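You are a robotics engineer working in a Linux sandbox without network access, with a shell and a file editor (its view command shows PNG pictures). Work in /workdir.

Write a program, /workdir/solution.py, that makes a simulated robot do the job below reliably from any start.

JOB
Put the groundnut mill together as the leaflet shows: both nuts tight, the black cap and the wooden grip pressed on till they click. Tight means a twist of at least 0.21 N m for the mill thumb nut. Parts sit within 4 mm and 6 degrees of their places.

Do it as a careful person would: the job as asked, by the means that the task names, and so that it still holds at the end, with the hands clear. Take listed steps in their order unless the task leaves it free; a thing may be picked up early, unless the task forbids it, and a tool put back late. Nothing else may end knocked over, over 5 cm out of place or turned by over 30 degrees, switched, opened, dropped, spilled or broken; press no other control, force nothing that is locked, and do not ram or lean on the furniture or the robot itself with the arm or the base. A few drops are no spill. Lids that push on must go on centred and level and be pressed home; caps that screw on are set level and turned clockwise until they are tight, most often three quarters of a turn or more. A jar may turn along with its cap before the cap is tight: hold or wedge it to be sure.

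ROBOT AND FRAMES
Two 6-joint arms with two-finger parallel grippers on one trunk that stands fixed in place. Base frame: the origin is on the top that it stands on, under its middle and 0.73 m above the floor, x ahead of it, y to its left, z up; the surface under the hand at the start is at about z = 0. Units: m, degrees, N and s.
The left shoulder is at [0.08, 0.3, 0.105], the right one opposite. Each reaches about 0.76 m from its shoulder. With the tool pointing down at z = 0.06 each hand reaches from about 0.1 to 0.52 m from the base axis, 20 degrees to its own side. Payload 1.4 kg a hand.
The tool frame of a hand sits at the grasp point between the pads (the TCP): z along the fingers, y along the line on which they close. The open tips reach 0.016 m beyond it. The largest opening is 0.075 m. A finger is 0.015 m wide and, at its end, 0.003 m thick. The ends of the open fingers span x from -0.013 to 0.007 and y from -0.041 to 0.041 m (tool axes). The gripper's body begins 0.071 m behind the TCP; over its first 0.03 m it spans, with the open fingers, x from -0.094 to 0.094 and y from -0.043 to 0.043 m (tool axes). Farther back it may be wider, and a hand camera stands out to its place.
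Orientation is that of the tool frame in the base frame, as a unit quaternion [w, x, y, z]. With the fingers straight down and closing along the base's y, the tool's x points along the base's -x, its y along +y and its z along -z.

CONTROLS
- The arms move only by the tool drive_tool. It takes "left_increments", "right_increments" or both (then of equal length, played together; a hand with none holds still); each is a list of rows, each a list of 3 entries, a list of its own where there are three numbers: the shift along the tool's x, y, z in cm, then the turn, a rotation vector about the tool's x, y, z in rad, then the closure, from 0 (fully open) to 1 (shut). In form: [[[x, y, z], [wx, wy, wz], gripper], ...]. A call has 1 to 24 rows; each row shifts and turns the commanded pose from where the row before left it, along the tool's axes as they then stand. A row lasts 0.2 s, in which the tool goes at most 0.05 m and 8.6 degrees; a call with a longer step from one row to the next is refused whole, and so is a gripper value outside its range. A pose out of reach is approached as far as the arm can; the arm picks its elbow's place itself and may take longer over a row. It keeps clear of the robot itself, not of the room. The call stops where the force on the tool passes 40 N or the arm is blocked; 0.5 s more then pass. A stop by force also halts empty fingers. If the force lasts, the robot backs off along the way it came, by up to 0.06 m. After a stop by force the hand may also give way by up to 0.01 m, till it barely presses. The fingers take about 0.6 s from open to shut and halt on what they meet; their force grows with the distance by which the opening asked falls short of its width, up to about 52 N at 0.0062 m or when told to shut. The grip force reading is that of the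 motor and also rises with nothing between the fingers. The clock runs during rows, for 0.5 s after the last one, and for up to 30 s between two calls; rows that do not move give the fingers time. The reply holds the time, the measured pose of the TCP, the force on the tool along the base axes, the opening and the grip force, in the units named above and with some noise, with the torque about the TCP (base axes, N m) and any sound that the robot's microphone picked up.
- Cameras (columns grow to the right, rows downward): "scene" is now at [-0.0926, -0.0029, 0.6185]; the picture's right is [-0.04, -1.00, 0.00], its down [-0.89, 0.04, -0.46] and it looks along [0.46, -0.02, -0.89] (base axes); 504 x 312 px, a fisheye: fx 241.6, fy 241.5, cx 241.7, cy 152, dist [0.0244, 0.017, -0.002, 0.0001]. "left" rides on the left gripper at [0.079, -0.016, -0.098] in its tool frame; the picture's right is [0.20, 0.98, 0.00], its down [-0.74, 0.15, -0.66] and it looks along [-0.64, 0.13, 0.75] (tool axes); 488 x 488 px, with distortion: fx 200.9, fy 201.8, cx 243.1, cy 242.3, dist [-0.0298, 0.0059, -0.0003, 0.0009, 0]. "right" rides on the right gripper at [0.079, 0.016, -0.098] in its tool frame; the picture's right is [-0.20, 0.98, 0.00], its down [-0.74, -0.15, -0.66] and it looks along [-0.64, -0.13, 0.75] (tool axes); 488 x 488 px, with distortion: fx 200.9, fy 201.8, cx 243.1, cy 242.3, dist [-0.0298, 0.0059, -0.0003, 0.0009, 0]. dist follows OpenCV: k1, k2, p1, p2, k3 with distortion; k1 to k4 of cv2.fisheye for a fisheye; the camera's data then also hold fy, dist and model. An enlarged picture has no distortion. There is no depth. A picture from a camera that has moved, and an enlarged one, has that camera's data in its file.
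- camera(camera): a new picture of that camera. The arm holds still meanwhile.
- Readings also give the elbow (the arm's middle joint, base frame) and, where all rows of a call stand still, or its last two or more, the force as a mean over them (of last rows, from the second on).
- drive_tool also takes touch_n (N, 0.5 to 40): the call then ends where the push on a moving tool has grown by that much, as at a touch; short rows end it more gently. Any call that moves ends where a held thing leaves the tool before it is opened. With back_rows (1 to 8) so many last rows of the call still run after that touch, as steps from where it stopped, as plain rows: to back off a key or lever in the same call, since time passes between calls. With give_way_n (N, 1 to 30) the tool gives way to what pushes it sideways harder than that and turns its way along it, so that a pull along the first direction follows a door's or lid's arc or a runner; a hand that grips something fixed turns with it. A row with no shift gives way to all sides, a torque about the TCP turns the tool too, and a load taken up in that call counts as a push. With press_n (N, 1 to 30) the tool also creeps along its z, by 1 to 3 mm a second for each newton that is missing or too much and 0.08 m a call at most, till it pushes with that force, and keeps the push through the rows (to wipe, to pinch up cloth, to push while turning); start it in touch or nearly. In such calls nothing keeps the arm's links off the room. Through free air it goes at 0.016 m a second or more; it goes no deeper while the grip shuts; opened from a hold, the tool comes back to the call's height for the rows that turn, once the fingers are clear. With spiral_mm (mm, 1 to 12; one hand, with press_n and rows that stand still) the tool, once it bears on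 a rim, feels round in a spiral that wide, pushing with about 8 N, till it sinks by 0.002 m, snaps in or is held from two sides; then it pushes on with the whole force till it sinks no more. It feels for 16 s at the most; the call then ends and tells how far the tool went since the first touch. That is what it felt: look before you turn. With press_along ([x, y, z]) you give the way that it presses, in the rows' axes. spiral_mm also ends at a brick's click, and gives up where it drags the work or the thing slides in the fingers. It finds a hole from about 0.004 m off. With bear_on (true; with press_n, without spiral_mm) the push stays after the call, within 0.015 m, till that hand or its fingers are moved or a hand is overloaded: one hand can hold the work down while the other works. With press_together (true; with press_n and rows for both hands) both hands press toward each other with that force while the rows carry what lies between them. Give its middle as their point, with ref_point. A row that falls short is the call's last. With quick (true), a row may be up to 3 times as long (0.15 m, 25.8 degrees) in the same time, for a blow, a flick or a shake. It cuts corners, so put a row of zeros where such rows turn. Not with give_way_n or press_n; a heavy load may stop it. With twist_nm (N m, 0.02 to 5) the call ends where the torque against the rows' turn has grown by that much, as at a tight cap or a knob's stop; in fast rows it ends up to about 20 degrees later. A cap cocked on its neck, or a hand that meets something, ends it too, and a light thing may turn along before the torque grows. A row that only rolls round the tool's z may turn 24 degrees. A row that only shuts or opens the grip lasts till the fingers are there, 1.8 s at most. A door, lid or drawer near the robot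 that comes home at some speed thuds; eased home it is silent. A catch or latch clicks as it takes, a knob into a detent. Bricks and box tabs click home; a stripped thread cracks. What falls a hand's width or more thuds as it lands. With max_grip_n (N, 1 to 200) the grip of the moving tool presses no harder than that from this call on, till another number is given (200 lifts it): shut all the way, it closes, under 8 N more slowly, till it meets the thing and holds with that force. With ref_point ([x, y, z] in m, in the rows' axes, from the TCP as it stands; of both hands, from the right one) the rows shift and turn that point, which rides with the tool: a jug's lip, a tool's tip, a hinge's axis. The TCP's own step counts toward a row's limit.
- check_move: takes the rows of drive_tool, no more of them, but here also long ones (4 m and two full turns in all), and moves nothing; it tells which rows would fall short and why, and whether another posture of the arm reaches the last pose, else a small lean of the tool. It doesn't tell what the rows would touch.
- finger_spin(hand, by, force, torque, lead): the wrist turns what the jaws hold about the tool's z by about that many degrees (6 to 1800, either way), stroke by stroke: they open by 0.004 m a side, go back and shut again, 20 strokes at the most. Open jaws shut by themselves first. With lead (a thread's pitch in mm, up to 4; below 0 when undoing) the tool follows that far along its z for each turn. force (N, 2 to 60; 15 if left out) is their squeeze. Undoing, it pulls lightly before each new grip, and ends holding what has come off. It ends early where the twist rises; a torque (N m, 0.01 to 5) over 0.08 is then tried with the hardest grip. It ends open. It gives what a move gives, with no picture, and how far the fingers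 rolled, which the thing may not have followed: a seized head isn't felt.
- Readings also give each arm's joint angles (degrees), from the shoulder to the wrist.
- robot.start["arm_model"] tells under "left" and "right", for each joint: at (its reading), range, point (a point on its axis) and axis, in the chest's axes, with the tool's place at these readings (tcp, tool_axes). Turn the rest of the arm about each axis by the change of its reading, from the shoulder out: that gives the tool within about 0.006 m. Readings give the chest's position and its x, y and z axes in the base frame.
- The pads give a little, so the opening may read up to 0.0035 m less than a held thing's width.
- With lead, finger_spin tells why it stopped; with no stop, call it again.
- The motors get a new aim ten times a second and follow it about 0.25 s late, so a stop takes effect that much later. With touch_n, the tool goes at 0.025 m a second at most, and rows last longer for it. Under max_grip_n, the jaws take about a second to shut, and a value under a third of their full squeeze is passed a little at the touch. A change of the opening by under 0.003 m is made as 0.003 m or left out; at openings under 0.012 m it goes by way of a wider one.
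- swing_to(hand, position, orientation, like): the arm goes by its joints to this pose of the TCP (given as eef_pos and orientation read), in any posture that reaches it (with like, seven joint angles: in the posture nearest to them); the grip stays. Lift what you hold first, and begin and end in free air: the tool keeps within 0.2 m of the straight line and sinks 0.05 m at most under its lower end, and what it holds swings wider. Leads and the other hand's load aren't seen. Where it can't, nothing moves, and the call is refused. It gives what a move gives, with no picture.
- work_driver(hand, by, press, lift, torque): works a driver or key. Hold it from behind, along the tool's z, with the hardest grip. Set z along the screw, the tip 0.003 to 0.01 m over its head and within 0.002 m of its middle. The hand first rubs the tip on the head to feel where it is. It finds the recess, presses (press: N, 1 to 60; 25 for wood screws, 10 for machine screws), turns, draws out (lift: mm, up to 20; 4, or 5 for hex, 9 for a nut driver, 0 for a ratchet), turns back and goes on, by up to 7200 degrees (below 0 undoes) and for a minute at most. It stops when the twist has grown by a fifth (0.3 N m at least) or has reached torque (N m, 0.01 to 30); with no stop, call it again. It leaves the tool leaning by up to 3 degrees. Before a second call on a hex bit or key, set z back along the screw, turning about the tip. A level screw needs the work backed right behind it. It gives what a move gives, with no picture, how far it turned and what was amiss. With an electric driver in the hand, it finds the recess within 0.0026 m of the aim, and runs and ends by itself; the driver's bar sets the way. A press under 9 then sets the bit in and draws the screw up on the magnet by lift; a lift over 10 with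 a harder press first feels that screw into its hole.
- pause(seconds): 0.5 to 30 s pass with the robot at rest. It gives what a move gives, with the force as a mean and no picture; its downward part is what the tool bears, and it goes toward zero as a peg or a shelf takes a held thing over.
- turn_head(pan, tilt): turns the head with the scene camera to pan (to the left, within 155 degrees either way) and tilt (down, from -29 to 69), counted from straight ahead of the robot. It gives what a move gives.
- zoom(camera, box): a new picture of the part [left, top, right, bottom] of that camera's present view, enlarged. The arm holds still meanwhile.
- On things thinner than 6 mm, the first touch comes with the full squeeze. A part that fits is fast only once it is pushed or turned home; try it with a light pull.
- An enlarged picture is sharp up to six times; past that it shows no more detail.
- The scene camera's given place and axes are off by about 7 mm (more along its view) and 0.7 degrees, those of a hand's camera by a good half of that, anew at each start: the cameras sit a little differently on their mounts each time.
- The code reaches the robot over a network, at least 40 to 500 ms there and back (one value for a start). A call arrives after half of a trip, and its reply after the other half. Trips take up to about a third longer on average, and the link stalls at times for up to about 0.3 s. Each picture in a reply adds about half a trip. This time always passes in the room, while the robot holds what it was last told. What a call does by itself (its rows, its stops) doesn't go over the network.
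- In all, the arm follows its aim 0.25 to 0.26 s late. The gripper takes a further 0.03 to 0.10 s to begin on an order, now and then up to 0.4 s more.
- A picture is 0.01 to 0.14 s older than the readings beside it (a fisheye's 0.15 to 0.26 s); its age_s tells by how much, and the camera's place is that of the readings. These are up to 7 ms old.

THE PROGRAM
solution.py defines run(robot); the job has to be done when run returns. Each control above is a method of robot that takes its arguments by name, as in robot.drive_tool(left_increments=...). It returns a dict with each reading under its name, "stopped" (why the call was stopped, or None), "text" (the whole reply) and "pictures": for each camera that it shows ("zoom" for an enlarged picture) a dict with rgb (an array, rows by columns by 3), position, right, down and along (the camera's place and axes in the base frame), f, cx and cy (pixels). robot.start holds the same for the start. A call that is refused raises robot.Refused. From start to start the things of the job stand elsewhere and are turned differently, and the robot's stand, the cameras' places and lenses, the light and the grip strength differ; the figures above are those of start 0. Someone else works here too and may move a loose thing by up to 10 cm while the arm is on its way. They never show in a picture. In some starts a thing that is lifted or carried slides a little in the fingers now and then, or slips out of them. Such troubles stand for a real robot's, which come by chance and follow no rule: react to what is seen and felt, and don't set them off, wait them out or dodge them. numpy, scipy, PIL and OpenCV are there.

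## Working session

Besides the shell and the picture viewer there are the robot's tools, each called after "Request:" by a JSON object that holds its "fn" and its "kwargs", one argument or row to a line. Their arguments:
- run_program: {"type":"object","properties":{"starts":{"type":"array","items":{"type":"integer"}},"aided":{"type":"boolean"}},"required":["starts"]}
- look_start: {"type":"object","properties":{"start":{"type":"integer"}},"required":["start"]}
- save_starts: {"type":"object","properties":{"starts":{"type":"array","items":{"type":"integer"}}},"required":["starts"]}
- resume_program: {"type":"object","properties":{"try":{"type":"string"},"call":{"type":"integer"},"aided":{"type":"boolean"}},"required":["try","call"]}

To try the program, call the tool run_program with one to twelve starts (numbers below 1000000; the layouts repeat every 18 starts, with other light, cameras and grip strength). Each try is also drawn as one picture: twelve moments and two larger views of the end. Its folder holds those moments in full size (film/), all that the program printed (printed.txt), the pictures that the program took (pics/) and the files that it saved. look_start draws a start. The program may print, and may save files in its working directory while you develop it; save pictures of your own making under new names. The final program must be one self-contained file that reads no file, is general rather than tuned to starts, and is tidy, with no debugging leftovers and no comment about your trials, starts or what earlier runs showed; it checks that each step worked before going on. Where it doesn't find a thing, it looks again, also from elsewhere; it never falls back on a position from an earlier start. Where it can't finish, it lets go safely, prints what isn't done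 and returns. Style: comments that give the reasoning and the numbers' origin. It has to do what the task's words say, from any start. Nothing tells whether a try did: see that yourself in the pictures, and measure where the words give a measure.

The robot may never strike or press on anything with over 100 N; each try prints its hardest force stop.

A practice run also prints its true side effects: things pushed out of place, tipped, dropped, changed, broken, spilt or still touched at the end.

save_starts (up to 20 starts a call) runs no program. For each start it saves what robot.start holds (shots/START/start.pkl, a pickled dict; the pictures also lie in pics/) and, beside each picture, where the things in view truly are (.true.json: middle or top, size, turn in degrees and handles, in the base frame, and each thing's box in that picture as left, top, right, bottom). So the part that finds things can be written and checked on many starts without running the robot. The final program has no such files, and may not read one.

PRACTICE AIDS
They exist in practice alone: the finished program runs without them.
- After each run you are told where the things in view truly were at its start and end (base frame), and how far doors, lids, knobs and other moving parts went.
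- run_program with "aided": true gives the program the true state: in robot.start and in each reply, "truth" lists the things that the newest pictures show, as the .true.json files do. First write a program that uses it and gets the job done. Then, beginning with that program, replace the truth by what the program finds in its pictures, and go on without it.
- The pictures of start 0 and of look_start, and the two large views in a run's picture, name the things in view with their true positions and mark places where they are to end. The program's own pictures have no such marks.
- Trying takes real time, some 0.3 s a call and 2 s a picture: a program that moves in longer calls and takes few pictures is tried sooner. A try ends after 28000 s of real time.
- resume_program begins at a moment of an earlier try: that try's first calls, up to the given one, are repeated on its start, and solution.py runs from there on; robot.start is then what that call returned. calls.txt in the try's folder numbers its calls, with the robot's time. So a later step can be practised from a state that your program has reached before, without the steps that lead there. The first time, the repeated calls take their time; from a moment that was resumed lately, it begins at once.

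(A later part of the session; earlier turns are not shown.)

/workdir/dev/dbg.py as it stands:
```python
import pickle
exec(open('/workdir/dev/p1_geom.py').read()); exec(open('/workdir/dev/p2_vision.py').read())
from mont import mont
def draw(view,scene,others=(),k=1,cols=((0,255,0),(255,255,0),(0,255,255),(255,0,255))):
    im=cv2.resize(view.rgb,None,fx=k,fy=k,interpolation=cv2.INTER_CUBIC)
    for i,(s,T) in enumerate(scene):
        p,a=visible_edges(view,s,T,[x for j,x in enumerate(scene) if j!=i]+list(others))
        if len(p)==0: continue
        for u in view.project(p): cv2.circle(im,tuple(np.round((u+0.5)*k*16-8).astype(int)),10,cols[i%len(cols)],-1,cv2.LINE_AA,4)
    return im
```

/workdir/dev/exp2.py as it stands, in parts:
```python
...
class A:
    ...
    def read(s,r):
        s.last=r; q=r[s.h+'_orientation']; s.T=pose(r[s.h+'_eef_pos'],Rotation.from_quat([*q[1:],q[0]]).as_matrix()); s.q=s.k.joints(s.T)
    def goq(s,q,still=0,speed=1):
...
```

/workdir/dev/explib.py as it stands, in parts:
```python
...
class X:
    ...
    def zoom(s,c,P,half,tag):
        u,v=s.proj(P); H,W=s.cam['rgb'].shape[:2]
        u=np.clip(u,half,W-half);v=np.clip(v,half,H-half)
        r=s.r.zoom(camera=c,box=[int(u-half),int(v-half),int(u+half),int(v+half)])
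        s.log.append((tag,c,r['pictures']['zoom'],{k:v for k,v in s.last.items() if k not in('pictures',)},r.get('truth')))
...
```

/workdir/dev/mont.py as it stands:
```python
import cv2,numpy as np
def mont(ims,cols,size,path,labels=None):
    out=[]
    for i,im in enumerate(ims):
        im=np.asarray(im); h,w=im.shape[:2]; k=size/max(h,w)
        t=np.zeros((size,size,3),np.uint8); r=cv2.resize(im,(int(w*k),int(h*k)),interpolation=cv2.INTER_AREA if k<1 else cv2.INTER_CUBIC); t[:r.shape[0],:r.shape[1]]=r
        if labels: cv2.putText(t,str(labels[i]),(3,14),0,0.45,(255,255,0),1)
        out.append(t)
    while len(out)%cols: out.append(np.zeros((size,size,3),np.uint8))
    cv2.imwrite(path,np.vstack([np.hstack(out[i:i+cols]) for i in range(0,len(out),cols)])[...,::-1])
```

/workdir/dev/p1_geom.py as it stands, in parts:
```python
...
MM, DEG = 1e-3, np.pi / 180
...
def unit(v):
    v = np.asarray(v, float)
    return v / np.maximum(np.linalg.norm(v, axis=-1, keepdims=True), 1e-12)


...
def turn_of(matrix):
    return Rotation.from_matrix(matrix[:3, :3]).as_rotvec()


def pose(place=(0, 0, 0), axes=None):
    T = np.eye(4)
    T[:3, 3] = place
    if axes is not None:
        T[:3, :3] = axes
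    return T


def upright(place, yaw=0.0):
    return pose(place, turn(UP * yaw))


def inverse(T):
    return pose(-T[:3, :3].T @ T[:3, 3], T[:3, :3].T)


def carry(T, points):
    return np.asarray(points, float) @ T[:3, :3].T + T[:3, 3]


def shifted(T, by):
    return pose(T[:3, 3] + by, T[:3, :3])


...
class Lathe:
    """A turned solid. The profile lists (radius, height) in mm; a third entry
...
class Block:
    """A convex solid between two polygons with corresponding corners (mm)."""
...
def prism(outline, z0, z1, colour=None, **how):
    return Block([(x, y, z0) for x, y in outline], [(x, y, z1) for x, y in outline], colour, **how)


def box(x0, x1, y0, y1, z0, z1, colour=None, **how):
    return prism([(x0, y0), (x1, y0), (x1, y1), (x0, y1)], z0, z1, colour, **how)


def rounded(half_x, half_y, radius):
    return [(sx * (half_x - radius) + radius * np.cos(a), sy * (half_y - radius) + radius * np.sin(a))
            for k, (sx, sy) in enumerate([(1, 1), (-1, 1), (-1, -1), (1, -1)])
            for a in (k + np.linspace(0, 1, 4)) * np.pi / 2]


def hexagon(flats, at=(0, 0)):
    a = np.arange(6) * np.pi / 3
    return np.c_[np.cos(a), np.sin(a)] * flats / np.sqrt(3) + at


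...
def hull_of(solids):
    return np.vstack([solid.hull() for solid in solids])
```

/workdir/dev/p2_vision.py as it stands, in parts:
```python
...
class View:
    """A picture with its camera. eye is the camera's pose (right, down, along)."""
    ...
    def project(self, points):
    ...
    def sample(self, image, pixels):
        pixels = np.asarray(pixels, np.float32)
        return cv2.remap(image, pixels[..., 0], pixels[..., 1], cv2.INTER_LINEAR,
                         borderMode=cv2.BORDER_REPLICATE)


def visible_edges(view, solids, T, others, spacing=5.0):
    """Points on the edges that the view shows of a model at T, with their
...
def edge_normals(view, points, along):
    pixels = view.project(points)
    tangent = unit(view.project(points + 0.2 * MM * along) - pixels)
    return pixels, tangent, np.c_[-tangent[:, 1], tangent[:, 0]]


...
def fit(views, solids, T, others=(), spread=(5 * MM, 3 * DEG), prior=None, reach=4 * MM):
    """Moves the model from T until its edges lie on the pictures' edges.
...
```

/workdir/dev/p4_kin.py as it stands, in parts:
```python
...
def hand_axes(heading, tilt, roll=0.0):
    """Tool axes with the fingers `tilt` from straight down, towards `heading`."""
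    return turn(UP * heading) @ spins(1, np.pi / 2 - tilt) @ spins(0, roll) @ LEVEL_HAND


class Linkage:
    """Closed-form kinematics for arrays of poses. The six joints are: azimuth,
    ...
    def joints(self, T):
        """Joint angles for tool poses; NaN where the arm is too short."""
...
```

View /workdir/pics/a.png

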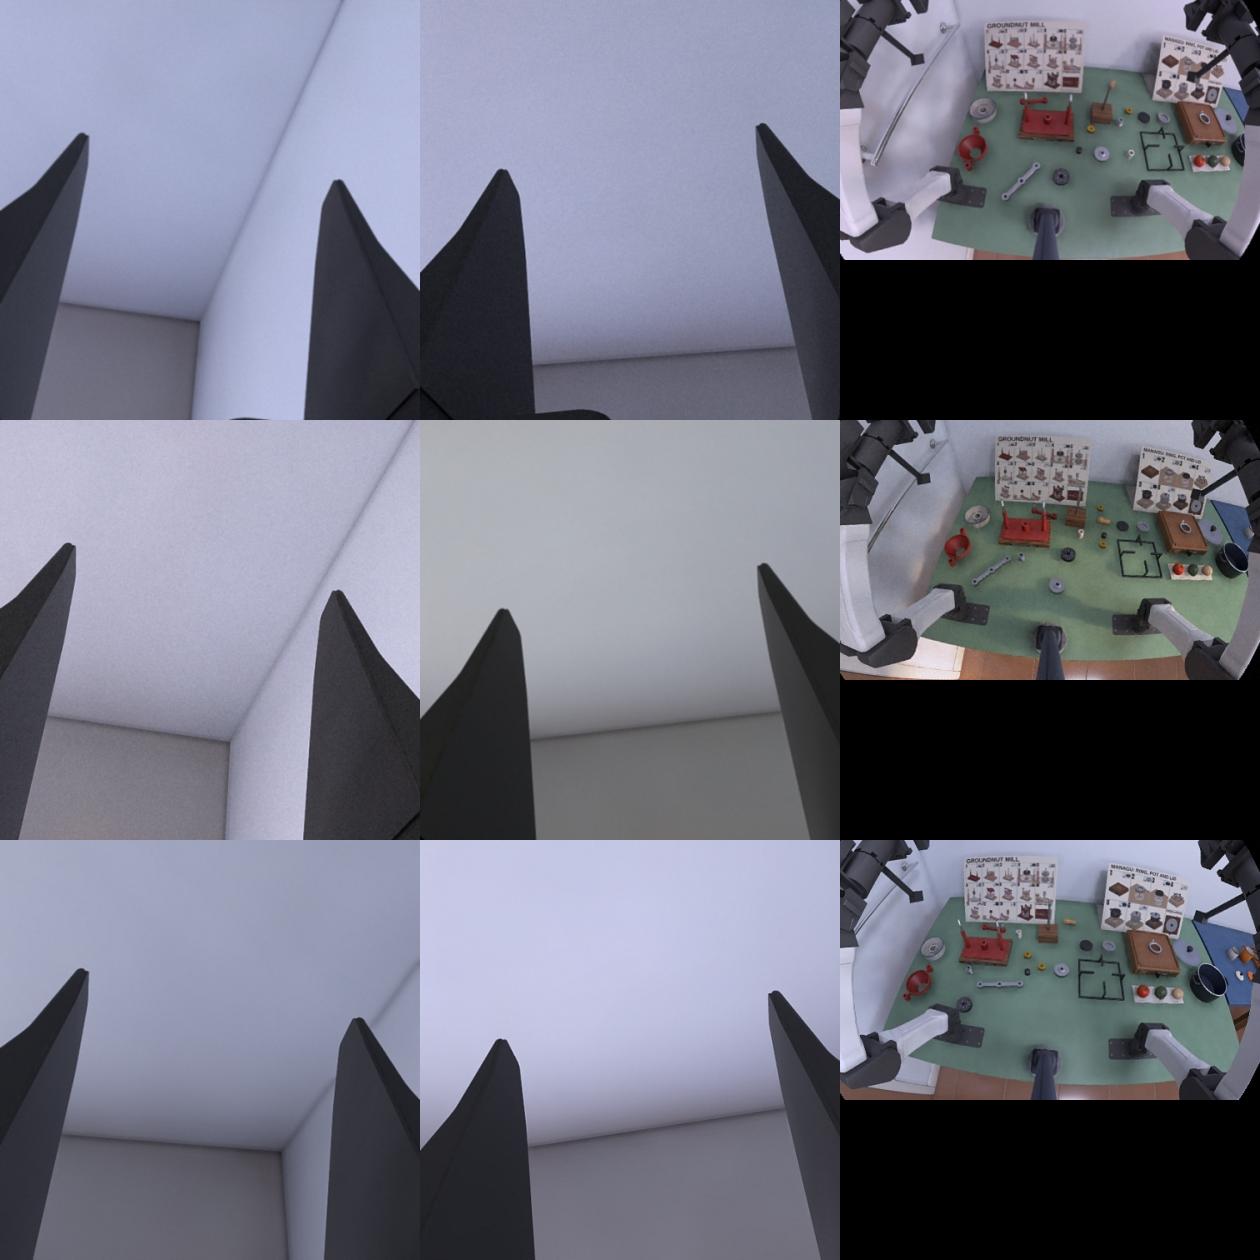

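```bash
cd /workdir/dev; cat > p3_models.py <<'EOF'


# ----------------------------------------------------------------------------
# The mill's parts (mm), measured in enlarged pictures. Each stands on z = 0.
# ----------------------------------------------------------------------------
POST = 72  # the posts' distance from the middle

STAND = [box(-100, 100, -65, 65, 0, 17.5, "wood"),
         prism(rounded(90, 52, 18), 17.5, 26, "red", posts=False),
         Lathe([(13.8, 26), (13.8, 58, 0), (12.8, 59), (6.9, 59), (5.3, 57.4), (5.3, 28, 0)], colour="red")]
for end in (-POST, POST):
    STAND += [Lathe([(9.2, 26), (7.8, 36, 0), (7.8, 117), (0, 117)], (end, 0), "red"),
              Lathe([(4.2, 117), (4.2, 149.5, 0), (3.8, 149.6, 0), (3.8, 175, 0), (2, 178, 0), (0, 178)], (end, 0))]

HOLDER = [box(-40, 40, -35, 35, 0, 45, "wood")]

MODELS = {
    "bowl": [Lathe([(48.3, 0), (54, 31), (55.5, 32.5, 0), (54.5, 34, 0), (53, 32), (46.4, 5), (17.9, 5),
                    (17.9, 22.7), (14.3, 22.7), (14.3, 0)], colour="light")],
    "spindle": [Lathe([(3.5, 0, 0), (5, 1.5, 0), (5, 159), (0, 159)]), prism(hexagon(8.7), 159, 172.6),
                Lathe([(3.6, 172.6, 0), (3.6, 182.7, 0), (2.7, 185.3, 0), (1.2, 187, 0), (0, 187)])],
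    "lower burr": [Lathe([(27.6, 0), (27.6, 15), (5.5, 15), (5.5, 0)], colour="dark")],
    "upper burr": [Lathe([(27.6, 0), (27.6, 14.8), (12.6, 14.8), (12.6, 19.5, 0), (11.1, 21), (5.5, 21),
                          (5.5, 0)], colour="light")],
    "worm": [Lathe([(9.5, 30, 0), (9.5, 34), (5.6, 34), (5.6, 0, 0)], colour="light"),
             Lathe([(0, 0), (9.5, 0, 0), (12.1, 4, 0), (12.1, 27, 0), (9.5, 30, 0)])],
    "hopper": [Lathe([(23, 0), (53, 42), (53, 48), (49.6, 48), (20.5, 0)], colour="red")],
    "bridge": [box(-62, -10, -6.8, 6.8, 1, 13, "light"), box(10, 62, -6.8, 6.8, 1, 13, "light")],
    "nut": [Lathe([(0, 0), (8.5, 0), (8.5, 6, 0), (14.6, 6), (14.6, 18, 0), (13.9, 19), (4.1, 19), (4.1, 1, 0)],
                  colour="gold")],
    "collar": [Lathe([(11, 0), (11, 30), (6.8, 30), (5.4, 28.6), (5.4, 0)], colour="light")],
    "crank": [Lathe([(12, 0), (12, 15), (5, 15, 0), (5, 0, 0)], colour="red"),
              box(10, 82, -6.7, 6.7, 1.5, 11.5, "red"),
              Lathe([(0, 0), (11.4, 0), (11.4, 15), (0, 15)], (92, 0), "red"),
              Lathe([(3.8, 15), (3.8, 38, 0), (2.3, 40.6, 0), (0, 41)], (92, 0))],
    "cap": [Lathe([(0, 0), (11, 0), (11, 16), (6.5, 19.7, 0), (0, 20)], colour="dark")],
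    "grip": [Lathe([(0, 0), (11, 0, 0), (11.8, 1), (11.8, 28, 0), (14.2, 42, 0), (12, 54.3, 0), (8, 56, 0),
                    (0, 56)], colour="wood")],
}
for end in (-1, 1):
    MODELS["hopper"] += [Lathe([(5.2, 26.5), (11, 26.5), (11, 52.5), (5.2, 52.5), (5.2, 26.6, 0)], (end * POST, 0), "red"),
                         box(*sorted([end * 51, end * 62]), -5.4, 5.4, 35, 46, "red")]
for x, bore in ((-POST, 5.2), (0, 5.6), (POST, 5.2)):
    MODELS["bridge"].append(Lathe([(12, 0), (12, 14), (bore, 14), (bore, 0)], (x, 0), "light"))


def hand_solids(opening):
    """What of its own hand the hand camera sees, a little oversize (tool axes)."""
    solids = [box(-94, 13, -52, 52, -101, -62)]
    for s in (-1, 1):
        def section(x0, x1, thick, z):
            y = s * (opening / MM / 2 - 0.6)
            return [(x0, y, z), (x1, y, z), (x1, y + s * thick, z), (x0, y + s * min(thick, 9), z)]
        knuckle = section(-18, 8.5, 7, -5)
        solids += [Block(section(-2, 8, 4, 17), knuckle), Block(knuckle, section(-62, 11, 28, -62))]
    return solids
EOF
cat >> p2_vision.py <<'EOF'


def slide_to_edges(view, solids, T, others, reach):
    """Slides the model across the view, by up to `reach`, to where its edges
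    match best. Returns the pose there and the match (0 to 1)."""
    depth = (carry(T, hull_of(solids).mean(0)) - view.eye[:3, 3]) @ view.eye[:3, 2]
    points, along = visible_edges(view, solids, T, others, spacing=8)
    if len(points) < 8:
        return T, 0.0
    pixels, _, normal = edge_normals(view, points, along)
    span = reach * view.focal[0] / depth
    stride = max(span / 24, 1.0)
    soft = cv2.GaussianBlur(view.log, (0, 0), 0.7 * stride)
    slopes = [cv2.Sobel(soft, -1, 1 - i, i) * (stride + 1) / 16 for i in (0, 1)]
    steps = np.arange(-span, span + stride / 2, stride)
    shifts = np.stack(np.meshgrid(steps, steps), -1).reshape(-1, 2)
    at = pixels + shifts[:, None]
    gx, gy = (view.sample(slope, at) for slope in slopes)
    across = np.sum((gx * normal[:, :1] + gy * normal[:, 1:]) ** 2, 2)
    lengthwise = np.sum((gy * normal[:, :1] - gx * normal[:, 1:]) ** 2, 2)
    match = (across / (across + 0.04 ** 2 + 4 * lengthwise)).mean(1)
    best = int(np.argmax(match))
    return shifted(T, view.eye[:3, :2] @ (shifts[best] * depth / view.focal)), float(match[best])
EOF
cat >> dbg.py <<'EOF'
exec(open('/workdir/dev/p3_models.py').read()); exec(open('/workdir/dev/p4_kin.py').read())
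np.set_printoptions(linewidth=200,suppress=True)
def toolT(r,h):
    q=r[h+'_orientation']; return pose(r[h+'_eef_pos'],Rotation.from_quat([*q[1:],q[0]]).as_matrix())
EOF
cat > t9.py <<'EOF'
exec(open('dbg.py').read())
d=pickle.load(open('/workdir/shots/0/start.pkl','rb')); K=Linkage(d['arm_model']['left'],np.array(d['chest position']))
def tips(l):
    v=View(l[2]); T=toolT(l[3],l[1]); v.eye=inverse(T)@v.eye
    g=v.rgb.mean(2); dark=(g<0.55*np.median(g)).astype(np.uint8); n,lab,st,_=cv2.connectedComponentsWithStats(dark)
    P=np.array([[6.5,s*38.8,15.5] for s in(-1,1)])*MM; U=[]
    for p in P:
        u=v.project(p)[0]; dn=unit(v.project(p+[0,0,.002])[0]-u); dn=np.array([0,-1.])
        ys,xs=np.nonzero(dark); q=np.c_[xs,ys]; q=q[np.linalg.norm(q-u,axis=1)<60]; e=q@dn; U.append(q[e>e.max()-4].mean(0))
    from scipy.optimize import least_squares
    r=least_squares(lambda t:(v.project(P+t)-U).ravel(),np.zeros(3),x_scale=1e-3); return r.x,r.fun
out={}
ims=[]
for s,S in ((0,(0.355,0.02)),(3,(0.405,0.12)),(14,(0.405,0.27))):
    L=pickle.load(open(f'../runs/007_start{s}/log.pkl','rb')); S=upright([*S,0],-90*DEG)
    for l in L[:2]: t,f=tips(l); print(s,l[1],'tips at',(t/MM).round(1),f.round(1))
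    t=tips(L[0])[0]; rows=[]
    for i,l in enumerate(L):
        if l[0]!='view': continue
        T=toolT(l[3],'left'); vs=[View(l[2]),View(L[i+1][2])]
        for v in vs: v.eye=T@shifted(inverse(T)@v.eye,-t)
        oth=[(hand_solids(0.075),T)]
        S1,m=slide_to_edges(vs[0],STAND,S,oth,0.04); S1,sup,C=fit(vs[:1],STAND,S1,oth,spread=(0.02,0.1),reach=0.01); S1,sup,C=fit(vs,STAND,S1,oth,spread=(0.02,0.1),reach=0.003)
        Tt=S@inverse(S1)@T; q=K.joints(T); dq=K.joints(Tt)-q
        print(' q',(q/DEG).round(0),'dq',(dq/DEG).round(2),'dp',((Tt-T)[:3,3]/MM).round(1),'dw',(turn_of(Tt@inverse(T))/DEG).round(1),round(sup,2)); rows.append((q,T,Tt))
        if i<16: ims.append(draw(vs[1],[(STAND,S1)],oth))
    out[s]=rows
pickle.dump(out,open('err.pkl','wb')); mont(ims,3,400,'../pics/a.png')
EOF
time python3 t9.py
```

```text
0 left tips at [-3.8 -0.7  1.5] [-0.2  1.4  0.3 -1.5]
0 right tips at [-0.7 -1.4  1.2] [ 0.1  0.5 -0.1 -0.4]
 q [-43.  72.  50.  87.   2.  -5.] dq [ 0.08  0.36  0.61 -0.27 -1.33  0.31] dp [-2.9 -1.5 -0.5] dw [-0.8  0.7 -0.8] 0.54
 q [-42. 100.  77.  67.   0.  -1.] dq [-0.67  0.56  0.46  0.94 -0.31  0.03] dp [-7.5  0.2 -2. ] dw [ 0.4  0.7 -0.9] 0.54
 q [-50.  90.  69.  78.  14. -22.] dq [-0.18  0.84  1.22 -0.6  -1.51  0.74] dp [-5.3 -1.4 -1.7] dw [-0.6  0.7 -1.6] 0.57
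 q [-45.  88.  54.  95.   4.  -8.] dq [-0.38  0.58  0.81 -0.74 -0.54 -0.69] dp [-2.9 -3.  -0.1] dw [-1.   0.2 -0.1] 0.57
 q [-47.  94.  69.  79.   7. -10.] dq [ 0.07  0.99  1.33 -0.12 -1.41  0.63] dp [-5.6  1.2 -2.3] dw [-0.3  0.8 -1.3] 0.56
 q [-49.  90.  71.  77.  12. -19.] dq [-0.17  0.6   0.96 -0.16 -1.26  0.52] dp [-5.1 -0.6 -2.2] dw [-0.3  0.8 -1.3] 0.64
 q [-50.  89.  58.  85.  14. -20.] dq [-0.22  0.93  1.31 -0.8  -1.14  0.28] dp [-4.4 -1.7 -1. ] dw [-0.8  0.4 -1.1] 0.58
 q [-43.  86.  57.  84.   2.  -2.] dq [-0.12  0.67  0.88  0.11 -0.69 -0.09] dp [-4.7  0.5 -1.2] dw [-0.2  0.6 -0.4] 0.56
 q [-26.  93.  73.  82. -25.  37.] dq [ 0.4   0.25 -0.07  0.84 -0.39 -0.06] dp [-2.7  2.5  0.9] dw [-0.1  0.7  0.3] 0.57
 q [-37.  94.  70.  85.  -9.  16.] dq [-0.25  0.52  0.2   0.47 -1.11  0.68] dp [-5.3 -1.1  1.1] dw [-0.5  0.4 -1.4] 0.56
 q [-40.  79.  52.  88.  -8.  13.] dq [ 0.07  0.13  0.05  0.54 -1.19  0.46] dp [-3.7 -0.4  0. ] dw [-0.4  0.8 -0.9] 0.59
 q [-24.  97.  68.  88. -25.  35.] dq [ 0.44  0.31 -0.31  0.94 -0.36 -0.04] dp [-3.   2.7  2. ] dw [-0.2  0.4  0.3] 0.54
 q [-52.  87.  53.  97.  13. -24.] dq [-0.36  0.67  0.92 -0.12 -1.24  0.18] dp [-6.  -1.1 -1.3] dw [-0.5  0.9 -1.1] 0.62
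 q [-41.  99.  71.  78.  -1.   1.] dq [-0.37  0.5   0.33  0.86 -0.36 -0.18] dp [-6.1  1.  -1.1] dw [ 0.2  0.8 -0.5] 0.52
3 left tips at [ 0.1 -5.  -2.4] [-0.   0.1  0.  -0.1]
3 right tips at [-6.  -2.4 -2.3] [-0.  -0.3  0.   0.3]
 q [-29.  74.  53.  86.   2.  -5.] dq [ 0.75  0.   -0.29  0.94 -1.74 -0.06] dp [-2.8  1.5  0.5] dw [-1.1  1.3  0.1] 0.62
 q [-44. 108.  86.  72.  22. -23.] dq [ 0.43  0.82  0.56  0.82 -1.6  -0.  ] dp [-5.6  2.1 -2.3] dw [-0.5  1.2 -0.6] 0.64
 q [-28. 102.  79.  66.   2.  -2.] dq [ 0.34  0.92  0.85  0.61 -0.9  -0.6 ] dp [-5.9  1.9 -2. ] dw [-0.7  1.   0.1] 0.55
 q [-36.  90.  70.  78.  14. -22.] dq [ 0.59  0.51  0.45  0.4  -1.76 -0.02] dp [-3.9  0.9 -0.9] dw [-1.   1.1 -0.3] 0.62
 q [-30.  90.  55.  95.   4.  -7.] dq [ 0.16  0.38 -0.03  0.75 -1.16 -0.6 ] dp [-5.  -0.5  0.9] dw [-1.   0.9  0.1] 0.59
 q [-35.  92.  72.  80.  12. -18.] dq [ 0.62  0.37  0.24  1.11 -1.7   0.03] dp [-5.5  2.2 -1.5] dw [-0.6  1.6 -0.3] 0.58
 q [-36.  89.  59.  85.  14. -20.] dq [ 0.39  0.67  0.71  0.19 -1.36 -0.4 ] dp [-4.   0.6 -1. ] dw [-1.   0.9 -0.1] 0.57
 q [-28.  88.  59.  83.   2.  -2.] dq [ 0.26  0.66  0.47  0.69 -1.   -0.75] dp [-5.6  0.9 -0.1] dw [-0.9  1.   0.3] 0.62
 q [-19. 116. 100.  63. -12.  11.] dq [ 0.84  0.65  0.08  1.53 -1.56 -0.18] dp [-6.8  1.7 -0.5] dw [-0.9  1.3 -0.1] 0.56
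 q [-23. 106.  93.  60. -10.  10.] dq [ 0.97  0.91  0.6   0.87 -1.8  -0.03] dp [-5.9  2.6 -0.5] dw [-1.   1.  -0.2] 0.63
 q [-12.  95.  77.  73. -29.  36.] dq [ 0.77  0.95  0.08  1.21 -1.04 -0.53] dp [-6.6  2.7  3.5] dw [-1.   0.8  0.6] 0.63
 q [-44.  95.  74.  77.  26. -33.] dq [ 0.38  0.67  0.77  0.37 -1.81  0.22] dp [-5.   1.  -2.8] dw [-0.6  1.4 -0.8] 0.61
 q [-26.  80.  52.  87.  -6.  11.] dq [ 0.44  0.25 -0.07  0.89 -1.08 -0.57] dp [-4.1  1.1  0.8] dw [-0.8  1.1  0.4] 0.59
 q [ -9.  97.  69.  88. -25.  36.] dq [ 1.08  0.8   0.05  1.25 -1.23 -0.43] dp [-6.7  2.8  2.5] dw [-1.1  0.9  0.8] 0.59
14 left tips at [ 2.  -1.  -7.1] [-0.2  1.   0.2 -1. ]
14 right tips at [-5.  -0.7 -9.2] [-0.2 -1.1  0.2  1. ]
 q [-4. 87. 68. 83.  2. -6.] dq [-1.08  0.37 -0.14  0.16  1.82  2.29] dp [-1.1  0.8  2.8] dw [ 2.6 -0.4 -2.3] 0.6
 q [-24. 119.  91.  79.  26. -27.] dq [-2.37  0.28 -0.45  1.11  2.37  1.84] dp [-4.4 -0.   3.3] dw [ 3.1 -0.1 -2.1] 0.66
 q [ -4. 113.  86.  70.   3.  -2.] dq [-2.06  0.78  0.15  0.32  3.25  1.65] dp [-3.6  0.8  2.3] dw [ 3.4 -0.5 -0.8] 0.54
 q [-14. 102.  80.  81.  15. -24.] dq [-1.4   0.3  -0.29  0.35  1.64  2.39] dp [-2.1 -0.2  3.2] dw [ 2.6 -0.2 -2.5] 0.59
 q [ -9. 106.  79.  82.  10. -14.] dq [-1.91  0.56 -0.13  0.53  2.37  1.82] dp [-3.6 -0.3  3.1] dw [ 3.  -0.3 -2. ] 0.64
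 q [  5.  90.  61.  96. -13.  30.] dq [-1.27  0.88  0.21 -0.14  2.11  2.  ] dp [-1.4  0.8  3.1] dw [ 2.8 -1.  -2.3] 0.56
 q [-12. 103.  82.  81.  13. -20.] dq [-1.38  0.24 -0.45  0.8   1.77  2.25] dp [-3.   0.6  3.1] dw [ 2.7  0.1 -2.4] 0.59
 q [-13. 101.  69.  87.  15. -21.] dq [-1.69  0.19 -0.55  0.64  2.12  1.91] dp [-2.8 -0.4  3.7] dw [ 2.8 -0.2 -2. ] 0.6
 q [ -4. 100.  70.  84.   1.  -2.] dq [-1.74  0.69  0.    0.24  2.47  1.94] dp [-3.  -0.1  3.2] dw [ 3.1 -0.6 -1.9] 0.72
 q [ 10. 127. 105.  70. -15.  14.] dq [-0.85  1.07 -0.03  0.95  1.93  2.54] dp [-5.   3.3  1.1] dw [ 3.2 -0.2 -1.4] 0.52
 q [-18. 110.  80.  86.  16. -25.] dq [-1.86  0.52 -0.07  0.34  1.88  2.15] dp [-3.1 -0.2  2.8] dw [ 2.7 -0.5 -2.5] 0.55
 q [ 17. 106.  84.  80. -31.  39.] dq [-0.48  1.5   0.84 -0.14  1.8   2.45] dp [-3.8  2.9  0.5] dw [ 3.1 -1.2 -1.3] 0.6
 q [-23. 106.  82.  82.  29. -38.] dq [-1.87  0.13 -0.41  0.96  1.99  1.64] dp [-3.9 -1.   3.1] dw [ 2.7  0.1 -2. ] 0.69
 q [ -7.  87.  56.  95.  10. -19.] dq [-1.39  0.06 -0.66  0.4   2.1   1.92] dp [-1.1 -0.1  3.7] dw [ 2.7 -0.3 -2.1] 0.57
real	0m8.226s
user	0m8.186s
sys	0m0.447s
```

```bash
cd /workdir
cd dev; cat > exp3.py <<'EOF'
def run(robot):
    log={}
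    a=A(robot,'left'); b=A(robot,'right')
    park=np.radians([0,130,75,40,0,0])
    for x in (a,b):
        x.goq(x.k.joints(pose([0.33,x.T[1,3],0.3],hand_axes(0,50*DEG))))
        x.goq(park)
        r=robot.zoom(camera=x.h,box=[150,150,330,330]); log[x.h]=(r['pictures']['zoom'],x.last)
    robot.turn_head(pan=8,tilt=54)
    r=robot.camera(camera='scene'); log['wide']=r['pictures']['scene']; log['truth']=r['truth']+robot.start['truth']; v=View(log['wide'])
    u=v.project([[x,y,0] for x in np.linspace(0.03,0.68,5) for y in np.linspace(-0.42,0.62,7)]); lo,hi=u.min(0),u.max(0); print(lo,hi)
    n=np.ceil((hi-lo-8)/122).astype(int); log['tiles']=[]
    for x in np.linspace(lo[0],hi[0]-130,n[0]).astype(int):
        for y in np.linspace(lo[1],hi[1]-130,n[1]).astype(int):
            r=robot.zoom(camera='scene',box=[int(x),int(y),int(x)+130,int(y)+130]); log['tiles'].append(r['pictures']['zoom']); log['truth']+=r['truth']
    pickle.dump(log,open('log.pkl','wb'))
EOF
sed '/^def run/,$d' exp2.py > expA.py; cat p1_geom.py p2_vision.py p4_kin.py expA.py exp3.py > ../solution.py
```

```text
(no output)
```

Request:
{"fn": "run_program", "kwargs": {
  "starts": [0,1,2,3,4,6,7,8,9],
  "aided": true
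}}

```text
start 0: the program ran to its end; ended at 11 s after 14 calls; force stops 0; side effects: none; picture: runs/008_start0/film.png
truly, at the start (base frame, m): paste bowl middle [0.405, 0.283, 0.017], turned -98.0 degrees; mill spindle middle [0.418, -0.19, 0.1], turned -92.0 degrees; lower burr middle [0.153, -0.037, 0.008], turned 146.0 degrees; upper burr middle [0.243, -0.178, 0.011], turned -37.0 degrees; feed worm middle [0.384, -0.265, 0.017], turned 147.0 degrees; mill hopper middle [0.219, 0.271, 0.026], turned -176.0 degrees; bridge bar middle [0.127, 0.089, 0.007], turned 143.0 degrees; spacer collar middle [0.243, -0.285, 0.015], turned 36.0 degrees; mill crank middle [0.477, 0.083, 0.021], turned 99.0 degrees; mill thumb nut middle [0.346, -0.145, 0.01], turned -18.0 degrees; mill thumb nut middle [0.45, -0.318, 0.01], turned 32.0 degrees; spindle cap middle [0.256, -0.098, 0.01], turned -14.0 degrees; crank grip middle [0.603, -0.266, 0.014], turned -25.0 degrees; little burner cap middle [0.425, -0.385, 0.008], turned -90.0 degrees; spindle holder middle [0.418, -0.19, 0.023], turned -92.0 degrees; burner crown middle [0.425, -0.48, 0.011], turned -90.0 degrees
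truly, at the end (base frame, m): paste bowl middle [0.405, 0.283, 0.017], turned -98.0 degrees; mill spindle middle [0.418, -0.19, 0.1], turned -92.0 degrees; lower burr middle [0.153, -0.037, 0.008], turned 146.0 degrees; upper burr middle [0.243, -0.178, 0.011], turned -37.0 degrees; feed worm middle [0.384, -0.265, 0.017], turned 147.0 degrees; mill hopper middle [0.219, 0.271, 0.026], turned -176.0 degrees; bridge bar middle [0.127, 0.089, 0.007], turned 143.0 degrees; spacer collar middle [0.243, -0.285, 0.015], turned 36.0 degrees; mill crank middle [0.477, 0.083, 0.021], turned 99.0 degrees; mill thumb nut middle [0.346, -0.145, 0.01], turned -18.0 degrees; mill thumb nut middle [0.45, -0.318, 0.01], turned 32.0 degrees; spindle cap middle [0.256, -0.098, 0.01], turned -14.0 degrees; crank grip middle [0.603, -0.266, 0.014], turned -25.0 degrees
[59.30917521 83.7615841 ] [399.38243733 268.86231679]

start 1: the program ran to its end; ended at 13 s after 14 calls; force stops 0; side effects: none; picture: runs/008_start1/film.png
truly, at the start (base frame, m): paste bowl middle [0.408, 0.245, 0.017], turned -64.0 degrees; mill spindle middle [0.461, -0.197, 0.1], turned -90.0 degrees; lower burr middle [0.186, -0.157, 0.008], turned 150.0 degrees; upper burr middle [0.107, 0.11, 0.011], turned -171.0 degrees; feed worm middle [0.462, -0.311, 0.017], turned 120.0 degrees; mill hopper middle [0.218, 0.294, 0.026], turned -130.0 degrees; bridge bar middle [0.198, 0.054, 0.007], turned -107.0 degrees; spacer collar middle [0.628, -0.239, 0.015], turned -133.0 degrees; mill crank middle [0.479, -0.002, 0.021], turned -90.0 degrees; mill thumb nut middle [0.314, -0.135, 0.01], turned 94.0 degrees; mill thumb nut middle [0.465, -0.116, 0.01], turned 116.0 degrees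; spindle cap middle [0.231, -0.29, 0.01], turned 120.0 degrees; crank grip middle [0.359, -0.193, 0.014], turned 180.0 degrees; little burner cap middle [0.425, -0.385, 0.008], turned -90.0 degrees; spindle holder middle [0.461, -0.197, 0.023], turned -90.0 degrees; burner crown middle [0.425, -0.48, 0.011], turned -90.0 degrees
truly, at the end (base frame, m): paste bowl middle [0.408, 0.245, 0.017], turned -64.0 degrees; mill spindle middle [0.461, -0.197, 0.1], turned -90.0 degrees; lower burr middle [0.186, -0.157, 0.008], turned 150.0 degrees; upper burr middle [0.107, 0.11, 0.011], turned -171.0 degrees; feed worm middle [0.462, -0.311, 0.017], turned 120.0 degrees; mill hopper middle [0.218, 0.294, 0.026], turned -130.0 degrees; bridge bar middle [0.198, 0.054, 0.007], turned -107.0 degrees; spacer collar middle [0.628, -0.239, 0.015], turned -133.0 degrees; mill crank middle [0.479, -0.002, 0.021], turned -90.0 degrees; mill thumb nut middle [0.314, -0.135, 0.01], turned 94.0 degrees; mill thumb nut middle [0.465, -0.116, 0.01], turned 116.0 degrees; spindle cap middle [0.231, -0.29, 0.01], turned 120.0 degrees; crank grip middle [0.359, -0.193, 0.014], turned 180.0 degrees
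[59.43571646 83.57774788] [399.47592838 268.90205488]

start 2: the program ran to its end; ended at 17 s after 14 calls; force stops 0; side effects: none; picture: runs/008_start2/film.png
truly, at the start (base frame, m): paste bowl middle [0.54, 0.321, 0.017], turned -179.0 degrees; mill spindle middle [0.471, -0.21, 0.1], turned -88.0 degrees; lower burr middle [0.226, -0.094, 0.008], turned 85.0 degrees; upper burr middle [0.132, 0.038, 0.011], turned 76.0 degrees; feed worm middle [0.406, 0.242, 0.017], turned -34.0 degrees; mill hopper middle [0.228, 0.261, 0.026], turned -3.0 degrees; bridge bar middle [0.246, 0.108, 0.007], turned -56.0 degrees; spacer collar middle [0.492, -0.099, 0.015], turned 168.0 degrees; mill crank middle [0.519, 0.035, 0.021], turned -82.0 degrees; mill thumb nut middle [0.484, 0.223, 0.01], turned -9.0 degrees; mill thumb nut middle [0.301, -0.038, 0.01], turned 126.0 degrees; spindle cap middle [0.302, -0.127, 0.01], turned -158.0 degrees; crank grip middle [0.091, -0.136, 0.013], turned 83.0 degrees; little burner cap middle [0.475, -0.335, 0.008], turned -90.0 degrees; spindle holder middle [0.471, -0.21, 0.023], turned -88.0 degrees; square pan support middle [0.32, -0.385, 0.023], turned -90.0 degrees
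truly, at the end (base frame, m): paste bowl middle [0.54, 0.321, 0.017], turned -179.0 degrees; mill spindle middle [0.471, -0.21, 0.1], turned -88.0 degrees; lower burr middle [0.226, -0.094, 0.008], turned 85.0 degrees; upper burr middle [0.132, 0.038, 0.011], turned 76.0 degrees; feed worm middle [0.406, 0.242, 0.017], turned -34.0 degrees; mill hopper middle [0.228, 0.261, 0.026], turned -3.0 degrees; bridge bar middle [0.246, 0.108, 0.007], turned -56.0 degrees; spacer collar middle [0.492, -0.099, 0.015], turned 168.0 degrees; mill crank middle [0.519, 0.035, 0.021], turned -82.0 degrees; mill thumb nut middle [0.484, 0.223, 0.01], turned -9.0 degrees; mill thumb nut middle [0.301, -0.038, 0.01], turned 126.0 degrees; spindle cap middle [0.302, -0.127, 0.01], turned -158.0 degrees; crank grip middle [0.091, -0.136, 0.013], turned 83.0 degrees
[59.41222676 84.12644161] [399.46387673 269.43917453]

start 3: the program ran to its end; ended at 11 s after 14 calls; force stops 0; side effects: none; picture: runs/008_start3/film.png
truly, at the start (base frame, m): paste bowl middle [0.472, 0.343, 0.017], turned -78.0 degrees; mill spindle middle [0.49, -0.079, 0.1], turned -95.0 degrees; lower burr middle [0.313, -0.049, 0.008], turned -95.0 degrees; upper burr middle [0.185, -0.014, 0.011], turned -85.0 degrees; feed worm middle [0.282, 0.119, 0.017], turned 10.0 degrees; mill hopper middle [0.295, 0.369, 0.026], turned -179.0 degrees; bridge bar middle [0.223, 0.22, 0.007], turned 137.0 degrees; spacer collar middle [0.409, -0.097, 0.015], turned 131.0 degrees; mill crank middle [0.517, 0.055, 0.021], turned 73.0 degrees; mill thumb nut middle [0.57, -0.194, 0.01], turned -109.0 degrees; mill thumb nut middle [0.367, -0.185, 0.01], turned 74.0 degrees; spindle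 cap middle [0.417, -0.195, 0.01], turned -77.0 degrees; crank grip middle [0.492, -0.198, 0.014], turned -99.0 degrees; little burner cap middle [0.475, -0.285, 0.008], turned -90.0 degrees; square pan support middle [0.32, -0.335, 0.023], turned -90.0 degrees; burner crown middle [0.475, -0.38, 0.011], turned -90.0 degrees
truly, at the end (base frame, m): paste bowl middle [0.472, 0.343, 0.017], turned -78.0 degrees; mill spindle middle [0.49, -0.079, 0.1], turned -95.0 degrees; lower burr middle [0.313, -0.049, 0.008], turned -95.0 degrees; upper burr middle [0.185, -0.014, 0.011], turned -85.0 degrees; feed worm middle [0.282, 0.119, 0.017], turned 10.0 degrees; mill hopper middle [0.295, 0.369, 0.026], turned -179.0 degrees; bridge bar middle [0.223, 0.22, 0.007], turned 137.0 degrees; spacer collar middle [0.409, -0.097, 0.015], turned 131.0 degrees; mill crank middle [0.517, 0.055, 0.021], turned 73.0 degrees; mill thumb nut middle [0.57, -0.194, 0.01], turned -109.0 degrees; mill thumb nut middle [0.367, -0.185, 0.01], turned 74.0 degrees; spindle cap middle [0.417, -0.195, 0.01], turned -77.0 degrees; crank grip middle [0.492, -0.198, 0.014], turned -99.0 degrees
[59.50178045 83.45932389] [399.49643585 268.87728476]

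start 4: the program ran to its end; ended at 13 s after 14 calls; force stops 0; side effects: none; picture: runs/008_start4/film.png
truly, at the start (base frame, m): paste bowl middle [0.406, 0.247, 0.017], turned -85.0 degrees; mill spindle middle [0.471, -0.175, 0.1], turned -87.0 degrees; lower burr middle [0.302, -0.255, 0.008], turned 0.0 degrees; upper burr middle [0.394, -0.276, 0.011], turned 158.0 degrees; feed worm middle [0.228, -0.092, 0.017], turned 117.0 degrees; mill hopper middle [0.24, 0.256, 0.026], turned 4.0 degrees; bridge bar middle [0.159, 0.137, 0.007], turned 158.0 degrees; spacer collar middle [0.07, -0.036, 0.015], turned -109.0 degrees; mill crank middle [0.488, 0.044, 0.021], turned 75.0 degrees; mill thumb nut middle [0.24, 0.001, 0.01], turned 78.0 degrees; mill thumb nut middle [0.359, -0.124, 0.01], turned -127.0 degrees; spindle cap middle [0.184, -0.225, 0.01], turned -28.0 degrees; crank grip middle [0.476, -0.071, 0.014], turned -129.0 degrees; little burner cap middle [0.425, -0.385, 0.008], turned -90.0 degrees; spindle holder middle [0.471, -0.175, 0.023], turned -87.0 degrees; burner crown middle [0.425, -0.48, 0.011], turned -90.0 degrees
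truly, at the end (base frame, m): paste bowl middle [0.406, 0.247, 0.017], turned -85.0 degrees; mill spindle middle [0.471, -0.175, 0.1], turned -87.0 degrees; lower burr middle [0.302, -0.255, 0.008], turned 0.0 degrees; upper burr middle [0.394, -0.276, 0.011], turned 158.0 degrees; feed worm middle [0.228, -0.092, 0.017], turned 117.0 degrees; mill hopper middle [0.24, 0.256, 0.026], turned 4.0 degrees; bridge bar middle [0.159, 0.137, 0.007], turned 158.0 degrees; spacer collar middle [0.07, -0.036, 0.015], turned -109.0 degrees; mill crank middle [0.488, 0.044, 0.021], turned 75.0 degrees; mill thumb nut middle [0.24, 0.001, 0.01], turned 78.0 degrees; mill thumb nut middle [0.359, -0.124, 0.01], turned -127.0 degrees; spindle cap middle [0.184, -0.225, 0.01], turned -28.0 degrees; crank grip middle [0.476, -0.071, 0.014], turned -129.0 degrees
[59.53810731 84.07980132] [399.59893404 269.60595532]

start 6: the program ran to its end; ended at 17 s after 14 calls; force stops 0; side effects: none; picture: runs/008_start6/film.png
truly, at the start (base frame, m): paste bowl middle [0.436, 0.328, 0.017], turned 32.0 degrees; mill spindle middle [0.53, -0.145, 0.1], turned -90.0 degrees; lower burr middle [0.247, -0.056, 0.008], turned -74.0 degrees; upper burr middle [0.575, -0.286, 0.011], turned 78.0 degrees; feed worm middle [0.461, -0.096, 0.017], turned 172.0 degrees; mill hopper middle [0.211, 0.229, 0.026], turned 54.0 degrees; bridge bar middle [0.178, 0.049, 0.007], turned 3.0 degrees; spacer collar middle [0.351, -0.139, 0.015], turned -44.0 degrees; mill crank middle [0.368, -0.078, 0.021], turned -172.0 degrees; mill thumb nut middle [0.266, -0.126, 0.01], turned -14.0 degrees; mill thumb nut middle [0.105, -0.023, 0.01], turned 53.0 degrees; spindle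 cap middle [0.41, -0.219, 0.01], turned 174.0 degrees; crank grip middle [0.101, -0.098, 0.013], turned 179.0 degrees; little burner cap middle [0.475, -0.335, 0.008], turned -90.0 degrees; square pan support middle [0.32, -0.385, 0.023], turned -90.0 degrees; burner crown middle [0.475, -0.43, 0.011], turned -90.0 degrees
truly, at the end (base frame, m): paste bowl middle [0.436, 0.328, 0.017], turned 32.0 degrees; mill spindle middle [0.53, -0.145, 0.1], turned -90.0 degrees; lower burr middle [0.247, -0.056, 0.008], turned -74.0 degrees; upper burr middle [0.575, -0.286, 0.011], turned 78.0 degrees; feed worm middle [0.461, -0.096, 0.017], turned 172.0 degrees; mill hopper middle [0.211, 0.229, 0.026], turned 54.0 degrees; bridge bar middle [0.178, 0.049, 0.007], turned 3.0 degrees; spacer collar middle [0.351, -0.139, 0.015], turned -44.0 degrees; mill crank middle [0.368, -0.078, 0.021], turned -172.0 degrees; mill thumb nut middle [0.266, -0.126, 0.01], turned -14.0 degrees; mill thumb nut middle [0.105, -0.023, 0.01], turned 53.0 degrees; spindle cap middle [0.41, -0.219, 0.01], turned 174.0 degrees; crank grip middle [0.101, -0.098, 0.013], turned 179.0 degrees
[59.42784486 83.60560261] [399.46378338 268.9420027 ]

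start 7: the program ran to its end; ended at 13 s after 14 calls; force stops 0; side effects: none; picture: runs/008_start7/film.png
truly, at the start (base frame, m): paste bowl middle [0.486, 0.328, 0.017], turned -54.0 degrees; mill spindle middle [0.53, -0.115, 0.1], turned -88.0 degrees; lower burr middle [0.345, -0.094, 0.008], turned 8.0 degrees; upper burr middle [0.166, -0.015, 0.011], turned -20.0 degrees; feed worm middle [0.458, -0.143, 0.017], turned -91.0 degrees; mill hopper middle [0.248, 0.302, 0.026], turned 6.0 degrees; bridge bar middle [0.167, 0.099, 0.007], turned 16.0 degrees; spacer collar middle [0.461, -0.096, 0.015], turned 93.0 degrees; mill crank middle [0.526, 0.156, 0.021], turned -60.0 degrees; mill thumb nut middle [0.248, -0.124, 0.01], turned -176.0 degrees; mill thumb nut middle [0.587, -0.271, 0.01], turned -170.0 degrees; spindle cap middle [0.291, -0.245, 0.01], turned 84.0 degrees; crank grip middle [0.343, -0.19, 0.014], turned -144.0 degrees; little burner cap middle [0.475, -0.335, 0.008], turned -90.0 degrees; square pan support middle [0.32, -0.385, 0.023], turned -90.0 degrees; burner crown middle [0.475, -0.43, 0.011], turned -90.0 degrees
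truly, at the end (base frame, m): paste bowl middle [0.486, 0.328, 0.017], turned -54.0 degrees; mill spindle middle [0.53, -0.115, 0.1], turned -88.0 degrees; lower burr middle [0.345, -0.094, 0.008], turned 8.0 degrees; upper burr middle [0.166, -0.015, 0.011], turned -20.0 degrees; feed worm middle [0.458, -0.143, 0.017], turned -91.0 degrees; mill hopper middle [0.248, 0.302, 0.026], turned 6.0 degrees; bridge bar middle [0.167, 0.099, 0.007], turned 16.0 degrees; spacer collar middle [0.461, -0.096, 0.015], turned 93.0 degrees; mill crank middle [0.526, 0.156, 0.021], turned -60.0 degrees; mill thumb nut middle [0.248, -0.124, 0.01], turned -176.0 degrees; mill thumb nut middle [0.587, -0.271, 0.01], turned -170.0 degrees; spindle cap middle [0.291, -0.245, 0.01], turned 84.0 degrees; crank grip middle [0.343, -0.19, 0.014], turned -144.0 degrees
[59.3156372  84.12883538] [399.435608   269.30327148]

start 8: the program ran to its end; ended at 17 s after 14 calls; force stops 0; side effects: none; picture: runs/008_start8/film.png
truly, at the start (base frame, m): paste bowl middle [0.485, 0.282, 0.017], turned -143.0 degrees; mill spindle middle [0.525, -0.12, 0.1], turned -95.0 degrees; lower burr middle [0.198, 0.106, 0.008], turned 29.0 degrees; upper burr middle [0.204, -0.15, 0.011], turned 6.0 degrees; feed worm middle [0.498, 0.041, 0.017], turned -94.0 degrees; mill hopper middle [0.22, 0.269, 0.026], turned 58.0 degrees; bridge bar middle [0.22, -0.013, 0.007], turned 20.0 degrees; spacer collar middle [0.358, -0.201, 0.015], turned -161.0 degrees; mill crank middle [0.547, 0.088, 0.021], turned -88.0 degrees; mill thumb nut middle [0.415, -0.187, 0.01], turned 92.0 degrees; mill thumb nut middle [0.438, -0.091, 0.01], turned -77.0 degrees; spindle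 cap middle [0.295, -0.208, 0.01], turned -94.0 degrees; crank grip middle [0.507, -0.226, 0.014], turned 69.0 degrees; little burner cap middle [0.475, -0.335, 0.008], turned -90.0 degrees; square pan support middle [0.32, -0.385, 0.023], turned -90.0 degrees; burner crown middle [0.475, -0.43, 0.011], turned -90.0 degrees
truly, at the end (base frame, m): paste bowl middle [0.485, 0.282, 0.017], turned -143.0 degrees; mill spindle middle [0.525, -0.12, 0.1], turned -95.0 degrees; lower burr middle [0.198, 0.106, 0.008], turned 29.0 degrees; upper burr middle [0.204, -0.15, 0.011], turned 6.0 degrees; feed worm middle [0.498, 0.041, 0.017], turned -94.0 degrees; mill hopper middle [0.22, 0.269, 0.026], turned 58.0 degrees; bridge bar middle [0.22, -0.013, 0.007], turned 20.0 degrees; spacer collar middle [0.358, -0.201, 0.015], turned -161.0 degrees; mill crank middle [0.547, 0.088, 0.021], turned -88.0 degrees; mill thumb nut middle [0.415, -0.187, 0.01], turned 92.0 degrees; mill thumb nut middle [0.438, -0.091, 0.01], turned -77.0 degrees; spindle cap middle [0.295, -0.208, 0.01], turned -94.0 degrees; crank grip middle [0.507, -0.226, 0.014], turned 69.0 degrees
[59.39192356 83.95422875] [399.45044419 269.23749238]

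start 9: the program ran to its end; ended at 16 s after 14 calls; force stops 0; side effects: none; picture: runs/008_start9/film.png
truly, at the start (base frame, m): paste bowl middle [0.428, 0.279, 0.017], turned 67.0 degrees; mill spindle middle [0.382, -0.243, 0.1], turned -113.0 degrees; lower burr middle [0.115, -0.143, 0.008], turned 173.0 degrees; upper burr middle [0.394, -0.134, 0.011], turned -115.0 degrees; feed worm middle [0.186, 0.127, 0.017], turned 166.0 degrees; mill hopper middle [0.259, 0.27, 0.026], turned 91.0 degrees; bridge bar middle [0.152, -0.003, 0.007], turned 99.0 degrees; spacer collar middle [0.265, -0.117, 0.015], turned -1.0 degrees; mill crank middle [0.402, 0.168, 0.021], turned -9.0 degrees; mill thumb nut middle [0.475, 0.051, 0.01], turned 77.0 degrees; mill thumb nut middle [0.26, -0.29, 0.01], turned -61.0 degrees; spindle cap middle [0.491, -0.287, 0.01], turned -21.0 degrees; crank grip middle [0.284, -0.181, 0.014], turned -168.0 degrees; spindle holder middle [0.383, -0.245, 0.023], turned -122.0 degrees; little burner cap middle [0.425, -0.385, 0.008], turned -90.0 degrees; burner crown middle [0.425, -0.48, 0.011], turned -90.0 degrees
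truly, at the end (base frame, m): paste bowl middle [0.428, 0.279, 0.017], turned 67.0 degrees; mill spindle middle [0.382, -0.243, 0.1], turned -113.0 degrees; lower burr middle [0.115, -0.143, 0.008], turned 173.0 degrees; upper burr middle [0.394, -0.134, 0.011], turned -115.0 degrees; feed worm middle [0.186, 0.127, 0.017], turned 166.0 degrees; mill hopper middle [0.259, 0.27, 0.026], turned 91.0 degrees; bridge bar middle [0.152, -0.003, 0.007], turned 99.0 degrees; spacer collar middle [0.265, -0.117, 0.015], turned -1.0 degrees; mill crank middle [0.402, 0.168, 0.021], turned -9.0 degrees; mill thumb nut middle [0.475, 0.051, 0.01], turned 77.0 degrees; mill thumb nut middle [0.26, -0.29, 0.01], turned -61.0 degrees; spindle cap middle [0.491, -0.287, 0.01], turned -21.0 degrees; crank grip middle [0.284, -0.181, 0.014], turned -168.0 degrees
[59.36464848 83.79485238] [399.39192853 268.95663151]
```

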